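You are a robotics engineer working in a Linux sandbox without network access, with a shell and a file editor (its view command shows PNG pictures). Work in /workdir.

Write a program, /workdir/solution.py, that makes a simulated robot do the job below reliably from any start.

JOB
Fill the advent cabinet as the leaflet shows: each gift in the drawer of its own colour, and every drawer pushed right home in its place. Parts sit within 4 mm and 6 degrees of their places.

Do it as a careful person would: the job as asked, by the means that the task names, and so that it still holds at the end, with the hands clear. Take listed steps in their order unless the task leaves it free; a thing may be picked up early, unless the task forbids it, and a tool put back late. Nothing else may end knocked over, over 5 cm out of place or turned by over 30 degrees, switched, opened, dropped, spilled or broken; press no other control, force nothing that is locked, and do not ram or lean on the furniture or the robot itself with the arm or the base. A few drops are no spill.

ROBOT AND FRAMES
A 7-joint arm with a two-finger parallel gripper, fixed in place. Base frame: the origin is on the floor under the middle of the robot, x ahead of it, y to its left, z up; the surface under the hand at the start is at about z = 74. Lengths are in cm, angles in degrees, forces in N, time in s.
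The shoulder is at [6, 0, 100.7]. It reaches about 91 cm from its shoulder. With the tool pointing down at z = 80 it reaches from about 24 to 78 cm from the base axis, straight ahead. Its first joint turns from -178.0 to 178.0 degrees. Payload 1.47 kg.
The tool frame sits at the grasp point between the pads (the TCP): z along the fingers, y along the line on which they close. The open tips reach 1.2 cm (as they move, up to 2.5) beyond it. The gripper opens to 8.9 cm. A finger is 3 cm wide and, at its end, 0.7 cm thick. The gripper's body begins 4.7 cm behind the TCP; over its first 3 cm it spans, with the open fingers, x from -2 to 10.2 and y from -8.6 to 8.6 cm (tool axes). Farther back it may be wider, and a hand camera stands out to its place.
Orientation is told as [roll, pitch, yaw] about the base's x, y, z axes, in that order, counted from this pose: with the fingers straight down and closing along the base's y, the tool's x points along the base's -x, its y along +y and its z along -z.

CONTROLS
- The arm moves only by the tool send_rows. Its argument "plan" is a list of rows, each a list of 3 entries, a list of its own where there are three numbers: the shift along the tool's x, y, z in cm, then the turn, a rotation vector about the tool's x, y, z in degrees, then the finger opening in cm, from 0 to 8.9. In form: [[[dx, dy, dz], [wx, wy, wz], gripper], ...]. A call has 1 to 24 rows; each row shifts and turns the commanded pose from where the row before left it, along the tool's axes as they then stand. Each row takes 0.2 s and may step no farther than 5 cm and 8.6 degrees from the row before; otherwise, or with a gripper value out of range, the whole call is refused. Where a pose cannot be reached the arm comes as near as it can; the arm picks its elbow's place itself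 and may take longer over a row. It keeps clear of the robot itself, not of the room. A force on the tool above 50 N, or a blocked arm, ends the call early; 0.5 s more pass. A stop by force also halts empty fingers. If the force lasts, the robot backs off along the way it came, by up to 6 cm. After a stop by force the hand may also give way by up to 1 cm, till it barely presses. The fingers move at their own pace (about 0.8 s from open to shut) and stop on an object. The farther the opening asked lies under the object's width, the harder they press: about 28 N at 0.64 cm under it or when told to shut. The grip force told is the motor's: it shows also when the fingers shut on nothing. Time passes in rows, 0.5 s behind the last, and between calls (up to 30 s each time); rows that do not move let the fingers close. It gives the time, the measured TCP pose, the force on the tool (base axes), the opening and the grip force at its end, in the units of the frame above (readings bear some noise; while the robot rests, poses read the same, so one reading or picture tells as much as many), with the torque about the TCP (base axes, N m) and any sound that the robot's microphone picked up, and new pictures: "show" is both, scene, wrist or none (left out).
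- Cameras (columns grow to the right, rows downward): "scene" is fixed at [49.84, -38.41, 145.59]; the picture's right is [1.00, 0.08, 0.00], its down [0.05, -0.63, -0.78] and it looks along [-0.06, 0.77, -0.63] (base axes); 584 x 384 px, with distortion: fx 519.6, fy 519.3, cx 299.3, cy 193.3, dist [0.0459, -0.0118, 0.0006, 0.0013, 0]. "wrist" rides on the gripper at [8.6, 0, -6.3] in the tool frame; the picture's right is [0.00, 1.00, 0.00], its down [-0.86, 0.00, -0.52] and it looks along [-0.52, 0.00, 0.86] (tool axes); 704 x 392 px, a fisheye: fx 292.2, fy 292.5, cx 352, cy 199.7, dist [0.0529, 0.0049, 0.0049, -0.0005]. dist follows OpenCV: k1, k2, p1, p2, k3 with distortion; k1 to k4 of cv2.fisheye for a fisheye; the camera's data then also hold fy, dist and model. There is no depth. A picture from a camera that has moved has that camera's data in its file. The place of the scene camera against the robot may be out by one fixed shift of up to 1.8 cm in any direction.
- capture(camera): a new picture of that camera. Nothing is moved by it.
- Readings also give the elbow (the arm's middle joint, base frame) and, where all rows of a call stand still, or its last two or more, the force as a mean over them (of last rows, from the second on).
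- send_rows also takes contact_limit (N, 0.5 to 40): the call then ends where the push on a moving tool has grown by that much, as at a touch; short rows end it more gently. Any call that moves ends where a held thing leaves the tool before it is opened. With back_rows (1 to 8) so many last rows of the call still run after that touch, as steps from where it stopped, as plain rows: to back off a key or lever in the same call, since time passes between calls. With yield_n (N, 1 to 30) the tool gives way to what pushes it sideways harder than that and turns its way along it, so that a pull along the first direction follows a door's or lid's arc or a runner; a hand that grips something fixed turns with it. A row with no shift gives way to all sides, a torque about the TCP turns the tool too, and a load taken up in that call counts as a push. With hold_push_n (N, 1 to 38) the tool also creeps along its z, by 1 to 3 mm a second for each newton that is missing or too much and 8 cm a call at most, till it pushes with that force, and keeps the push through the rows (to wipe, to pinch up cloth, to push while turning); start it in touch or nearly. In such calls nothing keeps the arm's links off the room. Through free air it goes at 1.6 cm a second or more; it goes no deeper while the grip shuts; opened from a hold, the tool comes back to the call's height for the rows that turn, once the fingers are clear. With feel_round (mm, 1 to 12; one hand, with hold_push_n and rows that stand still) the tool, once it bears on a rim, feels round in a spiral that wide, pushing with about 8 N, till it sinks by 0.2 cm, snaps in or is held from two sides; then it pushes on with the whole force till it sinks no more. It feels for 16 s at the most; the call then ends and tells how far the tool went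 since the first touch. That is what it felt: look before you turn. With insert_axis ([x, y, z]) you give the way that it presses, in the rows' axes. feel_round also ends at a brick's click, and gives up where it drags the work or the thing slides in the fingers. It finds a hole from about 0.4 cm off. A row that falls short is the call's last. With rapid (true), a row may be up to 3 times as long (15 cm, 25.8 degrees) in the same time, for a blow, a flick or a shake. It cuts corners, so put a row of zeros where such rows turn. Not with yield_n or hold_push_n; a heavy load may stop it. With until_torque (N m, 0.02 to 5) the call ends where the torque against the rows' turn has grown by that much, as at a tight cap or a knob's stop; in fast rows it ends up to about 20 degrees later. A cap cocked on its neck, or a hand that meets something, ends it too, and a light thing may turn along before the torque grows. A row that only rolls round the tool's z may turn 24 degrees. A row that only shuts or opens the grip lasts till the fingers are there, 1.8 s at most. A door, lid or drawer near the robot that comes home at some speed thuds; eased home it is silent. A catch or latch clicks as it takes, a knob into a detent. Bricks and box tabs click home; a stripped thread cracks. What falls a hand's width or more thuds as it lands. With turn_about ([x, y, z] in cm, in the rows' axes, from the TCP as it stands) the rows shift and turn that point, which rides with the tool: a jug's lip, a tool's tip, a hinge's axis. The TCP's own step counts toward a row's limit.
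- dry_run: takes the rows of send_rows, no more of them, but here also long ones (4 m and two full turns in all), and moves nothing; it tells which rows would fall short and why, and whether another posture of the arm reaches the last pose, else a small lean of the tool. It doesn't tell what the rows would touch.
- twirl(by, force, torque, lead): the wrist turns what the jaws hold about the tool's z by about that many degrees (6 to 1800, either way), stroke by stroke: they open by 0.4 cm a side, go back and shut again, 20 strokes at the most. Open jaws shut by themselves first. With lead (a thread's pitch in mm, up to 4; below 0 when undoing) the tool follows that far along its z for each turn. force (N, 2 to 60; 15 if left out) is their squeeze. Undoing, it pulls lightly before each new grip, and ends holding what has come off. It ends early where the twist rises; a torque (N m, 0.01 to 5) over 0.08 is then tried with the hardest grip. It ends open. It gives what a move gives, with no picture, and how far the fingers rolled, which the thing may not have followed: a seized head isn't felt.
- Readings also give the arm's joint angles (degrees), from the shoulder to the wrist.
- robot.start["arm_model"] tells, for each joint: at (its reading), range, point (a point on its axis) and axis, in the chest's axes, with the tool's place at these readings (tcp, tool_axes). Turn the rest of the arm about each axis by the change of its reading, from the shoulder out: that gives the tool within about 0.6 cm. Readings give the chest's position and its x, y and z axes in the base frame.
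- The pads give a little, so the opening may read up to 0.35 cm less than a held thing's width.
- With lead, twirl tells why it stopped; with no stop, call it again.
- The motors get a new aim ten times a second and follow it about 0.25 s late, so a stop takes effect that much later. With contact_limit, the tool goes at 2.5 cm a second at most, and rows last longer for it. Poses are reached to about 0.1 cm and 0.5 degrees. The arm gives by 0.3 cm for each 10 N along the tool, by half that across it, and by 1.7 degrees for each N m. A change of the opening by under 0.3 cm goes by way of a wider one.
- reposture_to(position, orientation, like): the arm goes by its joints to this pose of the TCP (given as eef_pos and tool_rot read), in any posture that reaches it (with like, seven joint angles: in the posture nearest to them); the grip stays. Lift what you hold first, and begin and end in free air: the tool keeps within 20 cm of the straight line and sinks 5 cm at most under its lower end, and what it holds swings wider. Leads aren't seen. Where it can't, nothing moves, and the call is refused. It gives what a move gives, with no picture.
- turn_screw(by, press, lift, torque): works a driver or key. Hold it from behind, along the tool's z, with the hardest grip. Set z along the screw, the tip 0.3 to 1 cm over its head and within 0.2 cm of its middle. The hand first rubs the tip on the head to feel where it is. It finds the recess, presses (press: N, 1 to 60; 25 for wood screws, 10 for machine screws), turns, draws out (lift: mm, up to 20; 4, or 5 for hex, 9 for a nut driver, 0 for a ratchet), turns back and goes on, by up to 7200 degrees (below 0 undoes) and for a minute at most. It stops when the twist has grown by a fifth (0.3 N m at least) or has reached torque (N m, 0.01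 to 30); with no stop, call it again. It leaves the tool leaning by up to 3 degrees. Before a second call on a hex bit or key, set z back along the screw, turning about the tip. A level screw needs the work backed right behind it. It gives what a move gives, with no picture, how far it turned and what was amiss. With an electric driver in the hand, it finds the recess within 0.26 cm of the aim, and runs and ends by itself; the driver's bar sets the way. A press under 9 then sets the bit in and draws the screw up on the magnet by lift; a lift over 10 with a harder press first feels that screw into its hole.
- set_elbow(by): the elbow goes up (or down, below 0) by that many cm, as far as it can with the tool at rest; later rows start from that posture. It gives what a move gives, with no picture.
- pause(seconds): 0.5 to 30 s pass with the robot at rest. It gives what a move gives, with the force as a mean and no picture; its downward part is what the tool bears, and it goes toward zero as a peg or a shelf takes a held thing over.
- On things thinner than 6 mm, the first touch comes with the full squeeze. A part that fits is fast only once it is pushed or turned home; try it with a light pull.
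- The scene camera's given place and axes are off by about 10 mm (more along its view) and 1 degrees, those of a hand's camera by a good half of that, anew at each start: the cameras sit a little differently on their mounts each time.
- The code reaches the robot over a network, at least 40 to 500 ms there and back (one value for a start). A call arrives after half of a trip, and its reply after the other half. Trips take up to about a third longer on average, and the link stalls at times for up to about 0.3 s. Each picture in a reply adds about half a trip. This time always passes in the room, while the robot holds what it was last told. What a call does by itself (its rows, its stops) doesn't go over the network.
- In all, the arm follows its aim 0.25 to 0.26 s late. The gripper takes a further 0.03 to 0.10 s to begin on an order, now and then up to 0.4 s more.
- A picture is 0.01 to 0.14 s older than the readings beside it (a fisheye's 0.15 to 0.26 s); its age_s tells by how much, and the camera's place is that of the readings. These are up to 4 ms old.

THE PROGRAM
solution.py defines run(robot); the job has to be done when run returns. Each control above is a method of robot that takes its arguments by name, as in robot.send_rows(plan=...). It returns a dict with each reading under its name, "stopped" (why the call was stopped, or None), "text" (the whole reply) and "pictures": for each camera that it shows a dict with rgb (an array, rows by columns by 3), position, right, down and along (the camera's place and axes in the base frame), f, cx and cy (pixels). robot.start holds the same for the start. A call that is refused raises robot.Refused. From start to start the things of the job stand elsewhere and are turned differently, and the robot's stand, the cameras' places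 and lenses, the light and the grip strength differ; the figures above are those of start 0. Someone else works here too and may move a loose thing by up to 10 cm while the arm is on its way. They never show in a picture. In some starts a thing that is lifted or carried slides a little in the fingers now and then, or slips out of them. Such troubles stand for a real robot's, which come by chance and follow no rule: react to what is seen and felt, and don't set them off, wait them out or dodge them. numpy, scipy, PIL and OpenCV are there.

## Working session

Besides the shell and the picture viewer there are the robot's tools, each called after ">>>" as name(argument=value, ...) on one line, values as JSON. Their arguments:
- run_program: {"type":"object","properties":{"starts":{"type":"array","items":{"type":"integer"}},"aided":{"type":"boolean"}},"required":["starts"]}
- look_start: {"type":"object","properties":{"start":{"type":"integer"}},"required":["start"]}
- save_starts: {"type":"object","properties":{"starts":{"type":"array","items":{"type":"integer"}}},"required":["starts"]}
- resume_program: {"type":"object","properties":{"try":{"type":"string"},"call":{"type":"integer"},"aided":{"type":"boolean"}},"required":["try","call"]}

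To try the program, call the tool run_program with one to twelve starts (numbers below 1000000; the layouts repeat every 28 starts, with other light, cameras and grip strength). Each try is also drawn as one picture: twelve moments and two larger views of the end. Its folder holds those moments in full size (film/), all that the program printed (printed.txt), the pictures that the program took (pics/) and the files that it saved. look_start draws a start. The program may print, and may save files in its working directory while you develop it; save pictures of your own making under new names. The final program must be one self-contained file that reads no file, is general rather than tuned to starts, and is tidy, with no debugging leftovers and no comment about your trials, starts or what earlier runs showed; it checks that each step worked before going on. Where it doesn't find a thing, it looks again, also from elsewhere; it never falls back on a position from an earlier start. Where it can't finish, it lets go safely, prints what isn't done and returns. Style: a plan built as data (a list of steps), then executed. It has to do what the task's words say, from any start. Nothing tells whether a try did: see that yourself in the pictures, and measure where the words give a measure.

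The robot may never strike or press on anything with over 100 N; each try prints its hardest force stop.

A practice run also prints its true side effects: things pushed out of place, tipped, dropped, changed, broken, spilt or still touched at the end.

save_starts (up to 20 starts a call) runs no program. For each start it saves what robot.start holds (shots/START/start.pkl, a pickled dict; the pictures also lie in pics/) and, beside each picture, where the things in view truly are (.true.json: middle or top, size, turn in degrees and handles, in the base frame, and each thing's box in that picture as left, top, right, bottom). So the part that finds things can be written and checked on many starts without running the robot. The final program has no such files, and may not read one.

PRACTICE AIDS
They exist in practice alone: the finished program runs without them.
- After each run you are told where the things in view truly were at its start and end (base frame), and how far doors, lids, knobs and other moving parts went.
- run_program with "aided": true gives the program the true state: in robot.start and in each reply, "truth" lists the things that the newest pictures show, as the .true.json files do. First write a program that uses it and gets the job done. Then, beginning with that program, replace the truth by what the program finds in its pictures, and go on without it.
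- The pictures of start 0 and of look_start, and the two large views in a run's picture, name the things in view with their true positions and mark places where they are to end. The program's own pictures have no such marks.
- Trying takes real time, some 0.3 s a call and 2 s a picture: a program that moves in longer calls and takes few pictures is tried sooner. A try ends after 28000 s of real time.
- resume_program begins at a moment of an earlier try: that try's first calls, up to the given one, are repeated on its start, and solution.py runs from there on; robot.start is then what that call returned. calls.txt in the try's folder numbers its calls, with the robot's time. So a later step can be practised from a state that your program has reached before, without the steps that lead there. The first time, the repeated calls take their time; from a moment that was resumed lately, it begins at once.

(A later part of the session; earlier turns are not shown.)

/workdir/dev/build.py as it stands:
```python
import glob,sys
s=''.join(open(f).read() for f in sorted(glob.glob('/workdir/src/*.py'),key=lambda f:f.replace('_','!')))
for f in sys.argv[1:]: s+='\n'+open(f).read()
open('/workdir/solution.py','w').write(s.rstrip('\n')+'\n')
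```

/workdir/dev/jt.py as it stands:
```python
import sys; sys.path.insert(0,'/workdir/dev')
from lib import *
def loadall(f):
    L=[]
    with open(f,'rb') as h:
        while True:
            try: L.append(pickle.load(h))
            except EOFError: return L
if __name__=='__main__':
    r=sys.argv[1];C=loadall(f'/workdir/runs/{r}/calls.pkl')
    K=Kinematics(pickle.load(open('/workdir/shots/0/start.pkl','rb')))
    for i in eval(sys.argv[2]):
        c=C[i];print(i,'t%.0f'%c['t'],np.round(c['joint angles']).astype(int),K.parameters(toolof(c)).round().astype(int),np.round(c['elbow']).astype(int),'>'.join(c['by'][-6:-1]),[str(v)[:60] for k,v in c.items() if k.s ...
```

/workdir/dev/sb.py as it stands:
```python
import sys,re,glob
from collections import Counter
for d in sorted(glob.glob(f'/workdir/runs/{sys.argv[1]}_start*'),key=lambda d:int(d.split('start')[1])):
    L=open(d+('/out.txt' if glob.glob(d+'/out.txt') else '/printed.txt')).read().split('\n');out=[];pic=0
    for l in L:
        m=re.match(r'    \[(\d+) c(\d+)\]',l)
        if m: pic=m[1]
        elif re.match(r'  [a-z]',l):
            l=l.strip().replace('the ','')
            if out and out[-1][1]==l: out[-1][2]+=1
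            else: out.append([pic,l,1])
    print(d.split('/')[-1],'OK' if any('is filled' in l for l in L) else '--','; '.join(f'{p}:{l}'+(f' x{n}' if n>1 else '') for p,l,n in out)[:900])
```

>>> run_program(starts=[47,46,50,51,53,54,55,56,57,59,60,62], aided=true)

```text
start 47: the program ran to its end; ended at 1122 s after 563 calls; force stops 0; side effects: none; picture: runs/041_start47/film.png
truly, at the start (base frame, cm): advent cabinet middle [33.6, 50.5, 83.5], turned -45.0 degrees; red drawer middle [7.2, 59.9, 76.7], turned 48.0 degrees; red ribbon reel middle [30.8, 39.7, 75.8], turned 16.0 degrees; green drawer middle [35.4, 28.2, 76.7], turned -134.0 degrees; green ink cube middle [17.2, 30.3, 75.4], turned 44.0 degrees; yellow drawer middle [48.3, 28.2, 76.7], turned -45.0 degrees; yellow glitter pot middle [24.8, 20.1, 75.0], turned 37.0 degrees; blue drawer middle [-4.2, 59.7, 76.3], turned 125.0 degrees; blue tiny parcel middle [23.2, 67.2, 75.8], turned 14.0 degrees; pink drawer middle [35.2, 12.9, 76.7], turned -48.0 degrees; pink ink cube middle [21.6, 23.3, 74.9], turned 51.0 degrees; teal drawer middle [9.1, 69.8, 76.8], turned 39.0 degrees; teal glitter pot middle [15.2, 36.0, 75.9], turned -140.0 degrees; orange drawer middle [3.5, 43.6, 76.5], turned -86.0 degrees; orange tiny parcel middle [24.1, 33.0, 75.8], turned 9.0 degrees; purple drawer middle [40.7, 34.5, 76.7], turned 146.0 degrees
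truly, at the end (base frame, cm): advent cabinet middle [33.6, 50.5, 83.5], turned -45.0 degrees; red drawer middle [26.6, 55.0, 84.5], turned -45.0 degrees; green drawer middle [30.5, 51.1, 84.5], turned -45.0 degrees; yellow drawer middle [34.3, 47.4, 84.5], turned -45.0 degrees; blue drawer middle [38.1, 43.6, 84.5], turned -45.0 degrees; pink drawer middle [26.7, 54.9, 80.3], turned -45.0 degrees; teal drawer middle [30.5, 51.2, 80.3], turned -45.0 degrees; orange drawer middle [34.3, 47.4, 80.3], turned -45.0 degrees; purple drawer middle [38.1, 43.6, 80.3], turned -45.0 degrees; black project board middle [26.5, 43.5, 74.4], turned -45.0 degrees
The cabinet is filled.

start 46: the program ran to its end; ended at 1219 s after 596 calls; force stops 0; side effects: none; picture: runs/041_start46/film.png
truly, at the start (base frame, cm): advent cabinet middle [26.5, 57.6, 83.5], turned -45.0 degrees; red drawer middle [16.2, 55.6, 76.7], turned 55.0 degrees; red ribbon reel middle [11.5, 63.5, 75.8], turned -100.0 degrees; green drawer middle [22.0, 29.5, 76.7], turned 155.0 degrees; green ink cube middle [24.9, 48.6, 75.8], turned 121.0 degrees; yellow drawer middle [41.3, 32.4, 76.7], turned -140.0 degrees; yellow glitter pot middle [16.3, 71.4, 75.9], turned -77.0 degrees; blue drawer middle [-8.2, 63.3, 76.7], turned 116.0 degrees; blue tiny parcel middle [11.4, 32.7, 74.9], turned -103.0 degrees; pink drawer middle [29.9, 23.7, 76.7], turned -148.0 degrees; pink ink cube middle [37.6, 66.6, 74.9], turned -98.0 degrees; teal drawer middle [2.5, 66.2, 76.7], turned 133.0 degrees; teal glitter pot middle [16.1, 41.0, 75.9], turned -143.0 degrees; orange drawer middle [-5.0, 51.9, 76.4], turned 32.0 degrees; orange tiny parcel middle [36.9, 18.4, 74.9], turned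 27.0 degrees; purple drawer middle [33.6, 40.1, 76.7], turned 97.0 degrees
truly, at the end (base frame, cm): advent cabinet middle [26.5, 57.7, 83.5], turned -45.0 degrees; red drawer middle [19.6, 62.2, 84.5], turned -45.0 degrees; green drawer middle [23.3, 58.4, 84.5], turned -45.0 degrees; yellow drawer middle [27.1, 54.6, 84.5], turned -45.0 degrees; blue drawer middle [30.9, 50.7, 84.5], turned -45.0 degrees; pink drawer middle [19.6, 62.2, 80.3], turned -45.0 degrees; teal drawer middle [23.4, 58.4, 80.3], turned -45.0 degrees; orange drawer middle [27.1, 54.6, 80.3], turned -45.0 degrees; purple drawer middle [30.9, 50.7, 80.3], turned -45.0 degrees; black project board middle [19.4, 50.6, 74.4], turned -45.0 degrees
The cabinet is filled.

start 50: the program ran to its end; ended at 1241 s after 570 calls; force stops 0; side effects: none; picture: runs/041_start50/film.png
truly, at the start (base frame, cm): advent cabinet middle [47.9, 48.8, 83.1], turned 76.0 degrees; red drawer middle [23.1, 51.8, 76.7], turned 130.0 degrees; red ribbon reel middle [30.8, 39.2, 75.8], turned -26.0 degrees; green drawer middle [40.0, 18.1, 76.7], turned -45.0 degrees; green ink cube middle [14.6, 45.3, 75.8], turned 179.0 degrees; yellow drawer middle [54.6, 16.7, 76.7], turned -88.0 degrees; yellow glitter pot middle [41.1, 27.8, 75.9], turned 178.0 degrees; blue drawer middle [9.1, 49.0, 76.7], turned -45.0 degrees; blue tiny parcel middle [5.2, 54.3, 74.9], turned 16.0 degrees; pink drawer middle [42.3, 7.6, 76.7], turned 111.0 degrees; pink ink cube middle [57.4, 7.8, 74.9], turned 91.0 degrees; teal drawer middle [13.1, 61.9, 76.4], turned -171.0 degrees; teal glitter pot middle [8.3, 36.1, 75.2], turned -45.0 degrees; orange drawer middle [21.8, 38.1, 76.7], turned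 -105.0 degrees; orange tiny parcel middle [31.7, 14.8, 74.9], turned 135.0 degrees; purple drawer middle [52.0, 31.8, 76.7], turned 46.0 degrees
truly, at the end (base frame, cm): advent cabinet middle [41.4, 44.0, 83.5], turned -47.0 degrees; red drawer middle [34.6, 48.6, 84.5], turned -47.0 degrees; green drawer middle [38.3, 44.7, 84.5], turned -47.0 degrees; yellow drawer middle [41.9, 40.8, 84.5], turned -47.0 degrees; blue drawer middle [45.5, 37.0, 84.5], turned -47.0 degrees; pink drawer middle [34.6, 48.7, 80.3], turned -47.0 degrees; teal drawer middle [38.3, 44.8, 80.3], turned -47.0 degrees; orange drawer middle [41.9, 40.8, 80.3], turned -47.0 degrees; purple drawer middle [45.6, 36.9, 80.3], turned -47.0 degrees; black project board middle [33.6, 36.4, 74.4], turned -45.0 degrees
The cabinet is filled.

start 51: the program ran to its end; ended at 1273 s after 576 calls; force stops 0; side effects: none; picture: runs/041_start51/film.png
truly, at the start (base frame, cm): advent cabinet middle [49.8, 52.9, 83.3], turned 46.0 degrees; red drawer middle [30.3, 64.4, 76.7], turned -33.0 degrees; red ribbon reel middle [30.5, 40.3, 75.8], turned 120.0 degrees; green drawer middle [44.8, 31.8, 76.7], turned 43.0 degrees; green ink cube middle [58.6, 66.2, 74.9], turned 36.0 degrees; yellow drawer middle [64.4, 33.4, 76.7], turned -142.0 degrees; yellow glitter pot middle [8.2, 74.4, 75.0], turned 15.0 degrees; blue drawer middle [17.5, 61.8, 76.7], turned -44.0 degrees; blue tiny parcel middle [23.9, 43.4, 74.9], turned 50.0 degrees; pink drawer middle [51.6, 23.1, 76.7], turned -162.0 degrees; pink ink cube middle [21.8, 55.4, 75.8], turned -69.0 degrees; teal drawer middle [21.2, 74.9, 76.7], turned 159.0 degrees; teal glitter pot middle [34.0, 32.0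, 75.0], turned -38.0 degrees; orange drawer middle [15.1, 52.4, 76.3], turned 40.0 degrees; orange tiny parcel middle [37.3, 59.9, 75.8], turned 174.0 degrees; purple drawer middle [56.3, 41.1, 76.7], turned -179.0 degrees
truly, at the end (base frame, cm): advent cabinet middle [57.3, 41.6, 83.5], turned -45.0 degrees; red drawer middle [50.3, 46.0, 84.5], turned -45.0 degrees; green drawer middle [54.1, 42.3, 84.5], turned -45.0 degrees; yellow drawer middle [58.0, 38.5, 84.5], turned -45.0 degrees; blue drawer middle [61.7, 34.7, 84.5], turned -45.0 degrees; pink drawer middle [50.4, 46.0, 80.3], turned -45.0 degrees; teal drawer middle [54.2, 42.3, 80.3], turned -45.0 degrees; orange drawer middle [58.0, 38.5, 80.3], turned -45.0 degrees; purple drawer middle [61.8, 34.8, 80.3], turned -45.0 degrees; black project board middle [40.7, 50.6, 74.4], turned -45.0 degrees
The cabinet is filled.

start 53: the program ran to its end; ended at 1005 s after 494 calls; force stops 0; side effects: none; picture: runs/041_start53/film.png
truly, at the start (base frame, cm): advent cabinet middle [40.6, 50.5, 83.5], turned -45.0 degrees; red drawer middle [26.1, 60.6, 76.7], turned -5.0 degrees; red ribbon reel middle [28.3, 51.6, 75.8], turned -74.0 degrees; green drawer middle [33.9, 29.5, 76.7], turned -109.0 degrees; green ink cube middle [61.4, 35.3, 75.8], turned 41.0 degrees; yellow drawer middle [54.6, 23.2, 76.7], turned -154.0 degrees; yellow glitter pot middle [8.1, 64.8, 75.0], turned 84.0 degrees; blue drawer middle [4.4, 56.2, 76.7], turned 37.0 degrees; blue tiny parcel middle [31.7, 43.3, 75.8], turned -8.0 degrees; pink drawer middle [43.4, 13.4, 76.7], turned -158.0 degrees; pink ink cube middle [34.7, 39.8, 75.8], turned -156.0 degrees; teal drawer middle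 [17.9, 66.3, 76.7], turned 87.0 degrees; teal glitter pot middle [26.6, 24.7, 75.0], turned 79.0 degrees; orange drawer middle [17.2, 50.5, 76.7], turned -169.0 degrees; orange tiny parcel middle [20.0, 33.1, 74.9], turned 140.0 degrees; purple drawer middle [49.2, 34.4, 76.7], turned -45.0 degrees
truly, at the end (base frame, cm): advent cabinet middle [40.7, 50.5, 83.5], turned -45.0 degrees; red drawer middle [33.7, 55.0, 84.5], turned -45.0 degrees; green drawer middle [37.5, 51.2, 84.5], turned -45.0 degrees; yellow drawer middle [41.3, 47.5, 84.5], turned -45.0 degrees; blue drawer middle [45.1, 43.6, 84.5], turned -45.0 degrees; pink drawer middle [33.8, 54.9, 80.3], turned -45.0 degrees; teal drawer middle [37.5, 51.2, 80.3], turned -45.0 degrees; orange drawer middle [41.3, 47.4, 80.3], turned -45.0 degrees; purple drawer middle [45.1, 43.6, 80.3], turned -45.0 degrees; black project board middle [33.6, 43.5, 74.4], turned -45.0 degrees
The cabinet is filled.

start 54: the program ran to its end; ended at 1071 s after 499 calls; force stops 0; side effects: none; picture: runs/041_start54/film.png
truly, at the start (base frame, cm): advent cabinet middle [30.0, 54.1, 83.5], turned -45.0 degrees; red drawer middle [17.2, 53.5, 76.7], turned -43.0 degrees; red ribbon reel middle [51.6, 18.8, 74.9], turned 159.0 degrees; green drawer middle [29.9, 31.7, 76.7], turned -144.0 degrees; green ink cube middle [29.3, 15.9, 75.2], turned 51.0 degrees; yellow drawer middle [44.8, 31.7, 76.7], turned -45.0 degrees; yellow glitter pot middle [20.3, 70.4, 75.9], turned -17.0 degrees; blue drawer middle [-0.9, 63.2, 76.7], turned 166.0 degrees; blue tiny parcel middle [18.5, 44.9, 75.8], turned -178.0 degrees; pink drawer middle [35.6, 22.6, 76.7], turned -45.0 degrees;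 pink ink cube middle [21.9, 24.1, 74.9], turned -166.0 degrees; teal drawer middle [7.7, 68.8, 76.7], turned -45.0 degrees; teal glitter pot middle [18.1, 28.0, 75.0], turned -60.0 degrees; orange drawer middle [4.7, 53.5, 76.7], turned -45.0 degrees; orange tiny parcel middle [39.3, 61.1, 74.9], turned 138.0 degrees; purple drawer middle [38.6, 37.9, 76.7], turned -45.0 degrees
truly, at the end (base frame, cm): advent cabinet middle [30.0, 54.1, 83.5], turned -45.0 degrees; red drawer middle [23.2, 58.5, 84.5], turned -45.0 degrees; green drawer middle [26.9, 54.7, 84.5], turned -45.0 degrees; yellow drawer middle [30.7, 50.9, 84.5], turned -45.0 degrees; blue drawer middle [34.4, 47.2, 84.5], turned -45.0 degrees; pink drawer middle [23.1, 58.6, 80.3], turned -45.0 degrees; teal drawer middle [27.0, 54.7, 80.3], turned -45.0 degrees; orange drawer middle [30.7, 51.0, 80.3], turned -45.0 degrees; purple drawer middle [34.5, 47.1, 80.3], turned -45.0 degrees; black project board middle [23.0, 47.0, 74.4], turned -45.0 degrees
The cabinet is filled.

start 55: the program ran to its end; ended at 973 s after 506 calls; force stops 0; side effects: none; picture: runs/041_start55/film.png
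truly, at the start (base frame, cm): advent cabinet middle [44.2, 54.1, 83.5], turned -45.0 degrees; red drawer middle [27.5, 61.4, 76.7], turned 103.0 degrees; red ribbon reel middle [20.2, 56.6, 75.8], turned -68.0 degrees; green drawer middle [33.0, 28.8, 76.5], turned -113.0 degrees; green ink cube middle [27.6, 50.5, 75.8], turned -44.0 degrees; yellow drawer middle [61.1, 26.9, 76.7], turned 4.0 degrees; yellow glitter pot middle [35.6, 42.1, 75.9], turned -152.0 degrees; blue drawer middle [14.9, 61.6, 76.7], turned -45.0 degrees; blue tiny parcel middle [20.4, 39.7, 74.9], turned -25.0 degrees; pink drawer middle [49.7, 22.6, 76.7], turned -45.0 degrees; pink ink cube middle [43.6, 26.9, 75.8], turned 49.0 degrees; teal drawer middle [19.9, 70.9, 76.7], turned 2.0 degrees; teal glitter pot middle [33.8, 68.3, 75.9], turned -78.0 degrees; orange drawer middle [8.4, 52.1, 76.4], turned -143.0 degrees; orange tiny parcel middle [57.4, 17.5, 74.9], turned -7.0 degrees; purple drawer middle [52.8, 37.9, 76.7], turned -45.0 degrees
truly, at the end (base frame, cm): advent cabinet middle [44.2, 54.1, 83.5], turned -45.0 degrees; red drawer middle [37.2, 58.5, 84.5], turned -45.0 degrees; green drawer middle [41.1, 54.7, 84.5], turned -45.0 degrees; yellow drawer middle [44.8, 50.9, 84.5], turned -45.0 degrees; blue drawer middle [48.6, 47.1, 84.5], turned -45.0 degrees; pink drawer middle [37.3, 58.5, 80.3], turned -45.0 degrees; teal drawer middle [41.0, 54.7, 80.3], turned -45.0 degrees; orange drawer middle [44.9, 50.9, 80.3], turned -45.0 degrees; purple drawer middle [48.6, 47.1, 80.3], turned -45.0 degrees; black project board middle [37.1, 47.0, 74.4], turned -45.0 degrees
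The cabinet is filled.

start 56: the program ran to its end; ended at 1213 s after 588 calls; force stops 0; side effects: none; picture: runs/041_start56/film.png
truly, at the start (base frame, cm): advent cabinet middle [33.7, 56.6, 83.5], turned 135.0 degrees; red drawer middle [14.0, 57.7, 76.7], turned -129.0 degrees; red ribbon reel middle [47.9, 15.2, 74.9], turned -153.0 degrees; green drawer middle [36.5, 28.7, 76.7], turned -45.0 degrees; green ink cube middle [57.2, 38.5, 75.8], turned 85.0 degrees; yellow drawer middle [51.8, 31.7, 76.7], turned -45.0 degrees; yellow glitter pot middle [4.6, 67.7, 75.0], turned 65.0 degrees; blue drawer middle [-1.9, 55.6, 76.4], turned -150.0 degrees; blue tiny parcel middle [15.7, 37.9, 74.9], turned -142.0 degrees; pink drawer middle [45.1, 24.9, 76.7], turned 75.0 degrees; teal drawer middle [11.7, 75.2, 76.4], turned 112.0 degrees; teal glitter pot middle [29.3, 50.8, 75.9], turned -133.0 degrees; orange drawer middle [9.0, 50.8, 76.7], turned -71.0 degrees; orange tiny parcel middle [32.3, 19.0, 74.9], turned -160.0 degrees; purple drawer middle [41.1, 39.6, 76.7], turned 54.0 degrees; purple ribbon reel middle [10.3, 41.0, 74.9], turned 62.0 degrees
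truly, at the end (base frame, cm): advent cabinet middle [29.6, 55.2, 83.5], turned -45.0 degrees; red drawer middle [22.6, 59.6, 84.5], turned -45.0 degrees; green drawer middle [26.4, 55.9, 84.5], turned -45.0 degrees; yellow drawer middle [30.3, 52.1, 84.5], turned -45.0 degrees; blue drawer middle [34.0, 48.4, 84.5], turned -45.0 degrees; pink drawer middle [22.6, 59.7, 80.3], turned -45.0 degrees; teal drawer middle [26.4, 55.9, 80.3], turned -44.0 degrees; orange drawer middle [30.2, 52.1, 80.3], turned -45.0 degrees; purple drawer middle [34.1, 48.4, 80.3], turned -45.0 degrees; black project board middle [30.1, 47.0, 74.4], turned -45.0 degrees
The cabinet is filled.

start 57: the program ran to its end; ended at 1004 s after 519 calls; force stops 0; side effects: none; picture: runs/041_start57/film.png
truly, at the start (base frame, cm): advent cabinet middle [65.7, 16.0, 83.2], turned -31.0 degrees; red drawer middle [51.9, 38.2, 76.7], turned -172.0 degrees; red ribbon reel middle [33.5, -8.9, 75.4], turned 68.0 degrees; green drawer middle [33.2, 6.8, 76.4], turned -165.0 degrees; green ink cube middle [63.9, -3.3, 75.8], turned -91.0 degrees; yellow drawer middle [51.3, -10.5, 76.7], turned -156.0 degrees; yellow glitter pot middle [40.7, 19.8, 75.9], turned 38.0 degrees; blue drawer middle [36.0, 45.1, 76.7], turned -48.0 degrees; blue tiny parcel middle [30.9, 26.3, 74.9], turned -92.0 degrees; pink drawer middle [41.6, -11.0, 76.7], turned 87.0 degrees; pink ink cube middle [43.3, 44.2, 75.8], turned 166.0 degrees; teal drawer middle [58.4, 54.4, 75.8], turned -98.0 degrees; teal glitter pot middle [45.1, 51.6, 75.0], turned 80.0 degrees; orange drawer middle [40.0, 34.2, 76.7], turned 93.0 degrees; orange tiny parcel middle [60.2, 1.7, 75.8], turned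 73.0 degrees; purple drawer middle [50.3, -0.2, 76.7], turned 97.0 degrees
truly, at the end (base frame, cm): advent cabinet middle [59.9, 20.0, 83.5], turned -90.0 degrees; red drawer middle [58.2, 28.1, 84.5], turned -90.0 degrees; green drawer middle [58.1, 22.7, 84.5], turned -90.0 degrees; yellow drawer middle [58.1, 17.3, 84.5], turned -90.0 degrees; blue drawer middle [58.1, 12.1, 84.5], turned -90.0 degrees; pink drawer middle [58.2, 28.0, 80.3], turned -90.0 degrees; teal drawer middle [58.1, 22.8, 80.3], turned -90.0 degrees; orange drawer middle [58.1, 17.4, 80.3], turned -90.0 degrees; purple drawer middle [58.1, 12.1, 80.3], turned -90.0 degrees; black project board middle [49.5, 17.0, 74.4], turned -90.0 degrees
The cabinet is filled.

start 59: the program ran to its end; ended at 1276 s after 654 calls; force stops 0; side effects: none; picture: runs/041_start59/film.png
truly, at the start (base frame, cm): advent cabinet middle [33.1, 60.5, 83.2], turned -125.0 degrees; red drawer middle [17.4, 59.1, 76.7], turned -45.0 degrees; red ribbon reel middle [33.0, 41.5, 75.8], turned 76.0 degrees; green drawer middle [29.2, 24.4, 76.7], turned 138.0 degrees; green ink cube middle [23.1, 63.4, 75.8], turned -37.0 degrees; yellow drawer middle [48.9, 28.0, 76.7], turned -90.0 degrees; yellow glitter pot middle [19.3, 27.9, 75.4], turned -127.0 degrees; blue drawer middle [-6.1, 72.4, 75.8], turned -110.0 degrees; blue tiny parcel middle [14.7, 47.1, 75.8], turned -92.0 degrees; pink drawer middle [39.1, 19.0, 76.7], turned -45.0 degrees; pink ink cube middle [26.2, 33.1, 75.8], turned 71.0 degrees; teal drawer middle [7.1, 68.4, 76.7], turned -15.0 degrees; teal glitter pot middle [3.1, 41.0, 75.2], turned -43.0 degrees; orange drawer middle [6.1, 52.9, 76.7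], turned 70.0 degrees; orange tiny parcel middle [25.4, 46.6, 75.8], turned 126.0 degrees; purple drawer middle [42.1, 34.4, 76.7], turned -45.0 degrees
truly, at the end (base frame, cm): advent cabinet middle [33.7, 51.0, 83.5], turned -45.0 degrees; red drawer middle [26.8, 55.4, 84.5], turned -45.0 degrees; green drawer middle [30.5, 51.6, 84.5], turned -45.0 degrees; yellow drawer middle [34.3, 47.8, 84.5], turned -45.0 degrees; blue drawer middle [38.1, 44.0, 84.5], turned -45.0 degrees; pink drawer middle [26.7, 55.5, 80.3], turned -45.0 degrees; teal drawer middle [30.6, 51.6, 80.3], turned -45.0 degrees; orange drawer middle [34.4, 47.8, 80.3], turned -45.0 degrees; purple drawer middle [38.2, 44.0, 80.3], turned -45.0 degrees; black project board middle [26.5, 43.5, 74.4], turned -45.0 degrees
The cabinet is filled.

start 60: the program ran to its end; ended at 921 s after 480 calls; force stops 0; side effects: none; picture: runs/041_start60/film.png
truly, at the start (base frame, cm): advent cabinet middle [33.7, 54.2, 83.5], turned 0.0 degrees; red drawer middle [16.2, 48.9, 76.7], turned 0.0 degrees; red ribbon reel middle [39.8, 63.6, 74.9], turned 165.0 degrees; green drawer middle [51.1, 35.8, 76.7], turned 0.0 degrees; green ink cube middle [21.6, 28.1, 75.3], turned 178.0 degrees; yellow drawer middle [63.7, 45.6, 76.7], turned -47.0 degrees; yellow glitter pot middle [5.6, 68.2, 75.0], turned -96.0 degrees; blue drawer middle [5.7, 39.2, 76.7], turned 63.0 degrees; blue tiny parcel middle [50.1, 42.2, 75.8], turned -102.0 degrees; pink drawer middle [64.8, 29.3, 76.7], turned -94.0 degrees; pink ink cube middle [56.2, 50.9, 75.8], turned 9.0 degrees; teal drawer middle [7.5, 49.0, 76.7], turned 0.0 degrees; teal glitter pot middle [33.7, 45.3, 75.9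], turned 9.0 degrees; orange drawer middle [18.7, 37.6, 76.7], turned 18.0 degrees; orange tiny parcel middle [23.7, 44.7, 75.8], turned -167.0 degrees; purple drawer middle [51.2, 48.8, 76.7], turned 0.0 degrees
truly, at the end (base frame, cm): advent cabinet middle [33.7, 54.2, 83.5], turned 0.0 degrees; red drawer middle [25.7, 52.5, 84.5], turned 0.0 degrees; green drawer middle [31.0, 52.5, 84.5], turned 0.0 degrees; yellow drawer middle [36.5, 52.4, 84.5], turned 0.0 degrees; blue drawer middle [41.7, 52.4, 84.5], turned 0.0 degrees; pink drawer middle [25.6, 52.5, 80.3], turned 0.0 degrees; teal drawer middle [31.0, 52.5, 80.3], turned 0.0 degrees; orange drawer middle [36.5, 52.4, 80.3], turned 0.0 degrees; purple drawer middle [41.7, 52.4, 80.3], turned 0.0 degrees; black project board middle [33.7, 44.2, 74.4], turned 0.0 degrees
The cabinet is filled.

start 62: the program ran to its end; ended at 1206 s after 587 calls; force stops 0; side effects: none; picture: runs/041_start62/film.png
truly, at the start (base frame, cm): advent cabinet middle [41.3, 48.7, 83.3], turned -117.0 degrees; red drawer middle [22.3, 50.3, 76.7], turned 14.0 degrees; red ribbon reel middle [35.0, 10.8, 74.9], turned -37.0 degrees; green drawer middle [40.8, 20.8, 76.7], turned 145.0 degrees; green ink cube middle [58.5, 29.1, 75.8], turned -141.0 degrees; yellow drawer middle [53.5, 15.5, 76.7], turned -44.0 degrees; yellow glitter pot middle [2.9, 62.0, 75.0], turned -5.0 degrees; blue drawer middle [9.1, 49.0, 76.7], turned -45.0 degrees; blue tiny parcel middle [37.5, 29.6, 75.8], turned 121.0 degrees; pink drawer middle [41.5, 7.0, 76.7], turned 102.0 degrees; pink ink cube middle [47.7, 33.5, 75.8], turned 1.0 degrees; teal drawer middle [14.7, 60.0, 76.7], turned -91.0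 degrees; teal glitter pot middle [6.7, 40.5, 75.4], turned 139.0 degrees; orange drawer middle [15.6, 41.3, 76.7], turned -174.0 degrees; orange tiny parcel middle [24.6, 22.8, 75.5], turned -172.0 degrees; purple drawer middle [49.2, 27.3, 76.7], turned -45.0 degrees
truly, at the end (base frame, cm): advent cabinet middle [34.5, 50.1, 83.5], turned -45.0 degrees; red drawer middle [27.6, 54.5, 84.5], turned -45.0 degrees; green drawer middle [31.4, 50.7, 84.5], turned -45.0 degrees; yellow drawer middle [35.2, 47.0, 84.5], turned -45.0 degrees; blue drawer middle [39.0, 43.2, 84.5], turned -45.0 degrees; pink drawer middle [27.5, 54.5, 80.3], turned -45.0 degrees; teal drawer middle [31.4, 50.7, 80.3], turned -45.0 degrees; orange drawer middle [35.2, 47.0, 80.3], turned -45.0 degrees; purple drawer middle [39.0, 43.1, 80.3], turned -45.0 degrees; black project board middle [33.6, 36.4, 74.4], turned -45.0 degrees
The cabinet is filled.
```

```bash
cd /workdir; python dev/build.py; cp -r src bak/src12; cd dev; OMP_NUM_THREADS=1 python sb.py 041 | cut -c1-300 | head -40;  OMP_NUM_THREADS=1 python fin.py 041 | cut -c1-200 | head -30; OMP_NUM_THREADS=1 python sg.py 041 > /tmp/sg.txt; head -1 /tmp/sg.txt; awk '$1<3' /tmp/sg.txt | wc -l; grep -h "out of reach" ../runs/041*/out.txt | grep -v "'row 1')" | cut -c1-220; cat fin.py
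```

```text
041_start46 OK 7:fingers met something on their way to red drawer; 87:purple gift slipped out of fingers
041_start47 OK 22:green gift slipped out of fingers; 45:blue gift slipped out of fingers; 56:pink gift can't be gripped as it lies
041_start50 OK 25:fingers didn't close squarely on yellow gift; 62:pink gift has slid in its drawer
041_start51 OK 8:fingers didn't close squarely on purple drawer; 11:purple drawer slipped out of fingers; 17:red gift slipped out of fingers
041_start53 OK 
041_start54 OK 45:pink gift can't be gripped as it lies
041_start55 OK 35:blue gift slipped out of fingers
041_start56 OK 11:red drawer can't be gripped as it lies x2; 17:red drawer touched down too early; 62:orange drawer touched down too early
041_start57 OK 
041_start59 OK 76:fingers met something on their way to orange gift
041_start60 OK 
041_start62 OK 88:purple gift can't be gripped as it lies
041_start46 
041_start47 purple ?
041_start50 purple ?
041_start51 purple ?
041_start53 purple ?
041_start54 
041_start55 teal [ 0.14  0.23 -0.4 ] yaw 0 tilt 0 ; purple ?
041_start56 red [ 0.14  0.23 -0.5 ] yaw 0 tilt 0 
041_start57 purple ?
041_start59 purple ?
041_start60 purple ?
041_start62 pink [-0.14  0.23 -0.5 ] yaw 0 tilt 0 ; purple ?
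mean [-0.01  0.01 -0.47 -0.03  1.  ] sd [0.09 0.1  0.04 0.89 0.  ] max [0.21 0.23 0.5  3.   1.  ]
97
37
"""true gift-in-drawer offsets at the last call that lists both, after the drawer went in"""
from a3 import *
A=[]
for d in sorted(glob.glob(f'/workdir/runs/{sys.argv[1]}_start*'),key=lambda d:int(d.split('start')[1])):
    run=d.split('/')[-1];C=calls(run);out=[]
    for c,s,*_ in LEAFLET_STEPS:
        last=None
        for i,r in enumerate(C):
            t=truth_of(r)
            if c+' gift' in t and c+' drawer' in t:
                dr=true_thing(t[c+' drawer']);g=t[c+' gift'];p=apply(inverse(dr.pose),g['centre'])
                last=(p,wrap(g['yaw']-t[c+' drawer']['yaw']),g.get('tilt'),r['by'])
        if last is None: out.append(c+' ?');continue
        p,y,tl,by=last;per={CUBE:90,PARCEL:180}.get(s);y=0 if per is None else (y+per/2)%per-per/2
        home=dr.place[2]>79;A.append((*p,y,home))
        if np.hypot(*p[:2])>.27 or abs(y)>4 or tl or not home: out.append('%s %s yaw %.0f tilt %s %s'%(c,p,y,tl,'' if home else 'NOT IN'))
    print(run,'; '.join(out))
A=np.array(A);print('mean',A.mean(0),'sd',A.std(0),'max',np.abs(A).max(0))
```

```bash
cd /workdir; for k in "59 met something" "54 be gripped" "62 be gripped" "56 too early" "46 met something"; do set -- $k; s=$1; shift; echo "== $s"; grep -B5 -A4 "$*" runs/041_start$s/out.txt | cut -c1-170 | head -22; done
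```

```text
== 59
    [74 c473] cab [0.02 0.03] -0.04 sup 0.88
    [74 c473] home teal drawer True -0.02 0.91
put the orange gift into its drawer
    [76 c478] find orange gift [25.32 46.53 75.81] tilt 0 [0.75 0.11 0.03 1.61]
    [76 c481] t943 row 16: touch  F [-0.5  0.6  1.5] q  feel_down
  the fingers met something on their way to the orange gift
put the orange gift into its drawer
    [78 c490] t961  [('out of reach', 'row 1')] F [-0.3  0.2 -0.3] q [ 42.   3.  28. 140. -58.  21.  85.] inspect
    [79 c492] find orange gift [25.36 46.56 75.81] tilt 0 [0.76 0.11 0.01 1.98]
    [79 c497] picked orange gift op 2.47 of 2.52 [ 50.  68.  81. -16. -25. -32.]
== 54
put the pink gift into its drawer
    [44 c263] reposture
    [45 c268] picked pink drawer op 4.83 of 4.80 [38. 37. 81.  0.  0.  8.]
    [45 c270] t594 row 12: touch  F [ 0.7 -0.3 -0.1] q  feel_down
    [45 c272] set down [40.39 28.09 76.7 ]
  the pink gift can't be gripped as it lies
put the pink gift into its drawer
    [47 c281] reposture
    [48 c286] picked pink gift op 2.4 of 2.40 [ 29.  56.  80. -10. -11. -44.]
    [48 c290] set down [18.2  45.92 75.8 ]
== 62
    [86 c486] reposture
    [87 c489] find purple drawer [49.83 27.95 76.7 ] tilt 0 [ 0.67 -0.08  0.02  1.  ]
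    [87 c493] picked purple drawer op 5.6 of 5.60 [ 52.  33.  81.  -0.   0. -77.]
    [87 c497] set down [53.93 23.74 76.7 ]
    [88 c500] find purple gift [51.38 42.32 74.9 ] tilt 0 [0.75 0.   0.   1.  ]
  the purple gift can't be gripped as it lies
put the purple gift into its drawer
    [90 c507] cab [-0.01 -0.04] -0.14 sup 0.92
    [90 c512] picked cabinet op 0.39 of 0.40 [56. 52. 93. -0. -0. 84.]
    [90 c517] set down [31.82 47.41 74.9 ]
== 56
    [14 c90] reposture
  the red drawer can't be gripped as it lies
centre the red gift
    [17 c101] picked red drawer op 4.81 of 4.80 [ 46.  66.  80. -10. -11. -41.]
    [17 c103] t242 row 8: touch  F [-0.4  1.1  0.6] q  feel_down
  the red drawer touched down too early
    [18 c105] load red drawer 1.31 0.0 [-0.85  0.02  3.2 ]
    [18 c108] t258 row 12: touch  F [0.1 0.3 0.3] q  feel_down
    [18 c110] set down [50.15 40.73 76.7 ]
centre the red gift
--
centre the pink gift
    [61 c379] seat pink gift [0.08 0.19] -1 sc 0.89
slide the pink drawer into its cell
    [62 c386] picked orange drawer op 4.78 of 4.80 [ 51.  86.  80.   0.  -0. 113.]
    [62 c388] t822 row 7: touch  F [ 0.  -0.4  0.9] q  feel_down
  the orange drawer touched down too early
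    [63 c390] load orange drawer 1.80 0.0 [-0.17  0.01  3.72]
    [63 c394] set down [51.8  39.08 76.7 ]
slide the pink drawer into its cell
    [65 c402] seat pink gift [0.11 0.19] 0 sc 0.93
== 46
stand the cabinet on the board
put the red gift into its drawer
    [6 c16] t45  [('out of reach', 'row 1')] F [ 0.   0.  -0.1] q [ 40.   3.  28. 104. -25.  84. 118.] carry
    [6 c20] reposture
    [7 c23] t59 row 13: touch  F [ 0.2  0.  -0.5] q  feel_down
  the fingers met something on their way to the red drawer
put the red gift into its drawer
    [9 c35] picked red drawer op 4.79 of 4.80 [58. 86. 81.  0. -0. 60.]
    [9 c37] t91 row 12: touch  F [-0.3 -0.5 -0.2] q  feel_down
    [9 c39] set down [12.35 50.05 76.7 ]
```

```bash
cd /workdir; python dev/build.py; python dev/unused.py; grep -n -i -E "debug|truth|pickle|open\(|start [0-9]|trial|earlier run|TODO" solution.py; sed -n 1,30p solution.py; cp solution.py bak/solution_042.py
```

```text
def run
2395
"""Fill the advent cabinet: each gift into the drawer of its colour, each drawer home in its cell.

Lengths are in cm and angles in degrees. Poses are 4 x 4 matrices in the base frame.
"""
import itertools
from collections import Counter, namedtuple
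from functools import lru_cache

import cv2
import numpy as np
from scipy.linalg import block_diag
from scipy.spatial import ConvexHull
from scipy.spatial.transform import Rotation

# ---------------------------------------------------------------- poses

X, Y, Z = np.eye(3)
inverse = np.linalg.inv


def unit(v):
    return v / (np.linalg.norm(v, axis=-1, keepdims=True) + 1e-12)


def turn(axis, angle):
    """The rotation matrix about a unit axis."""
    x, y, z = axis
    k = np.array([[0, -z, y], [z, 0, -x], [-y, x, 0]])
    a = np.radians(angle)
    return np.eye(3) + np.sin(a) * k + (1 - np.cos(a)) * k @ k
```

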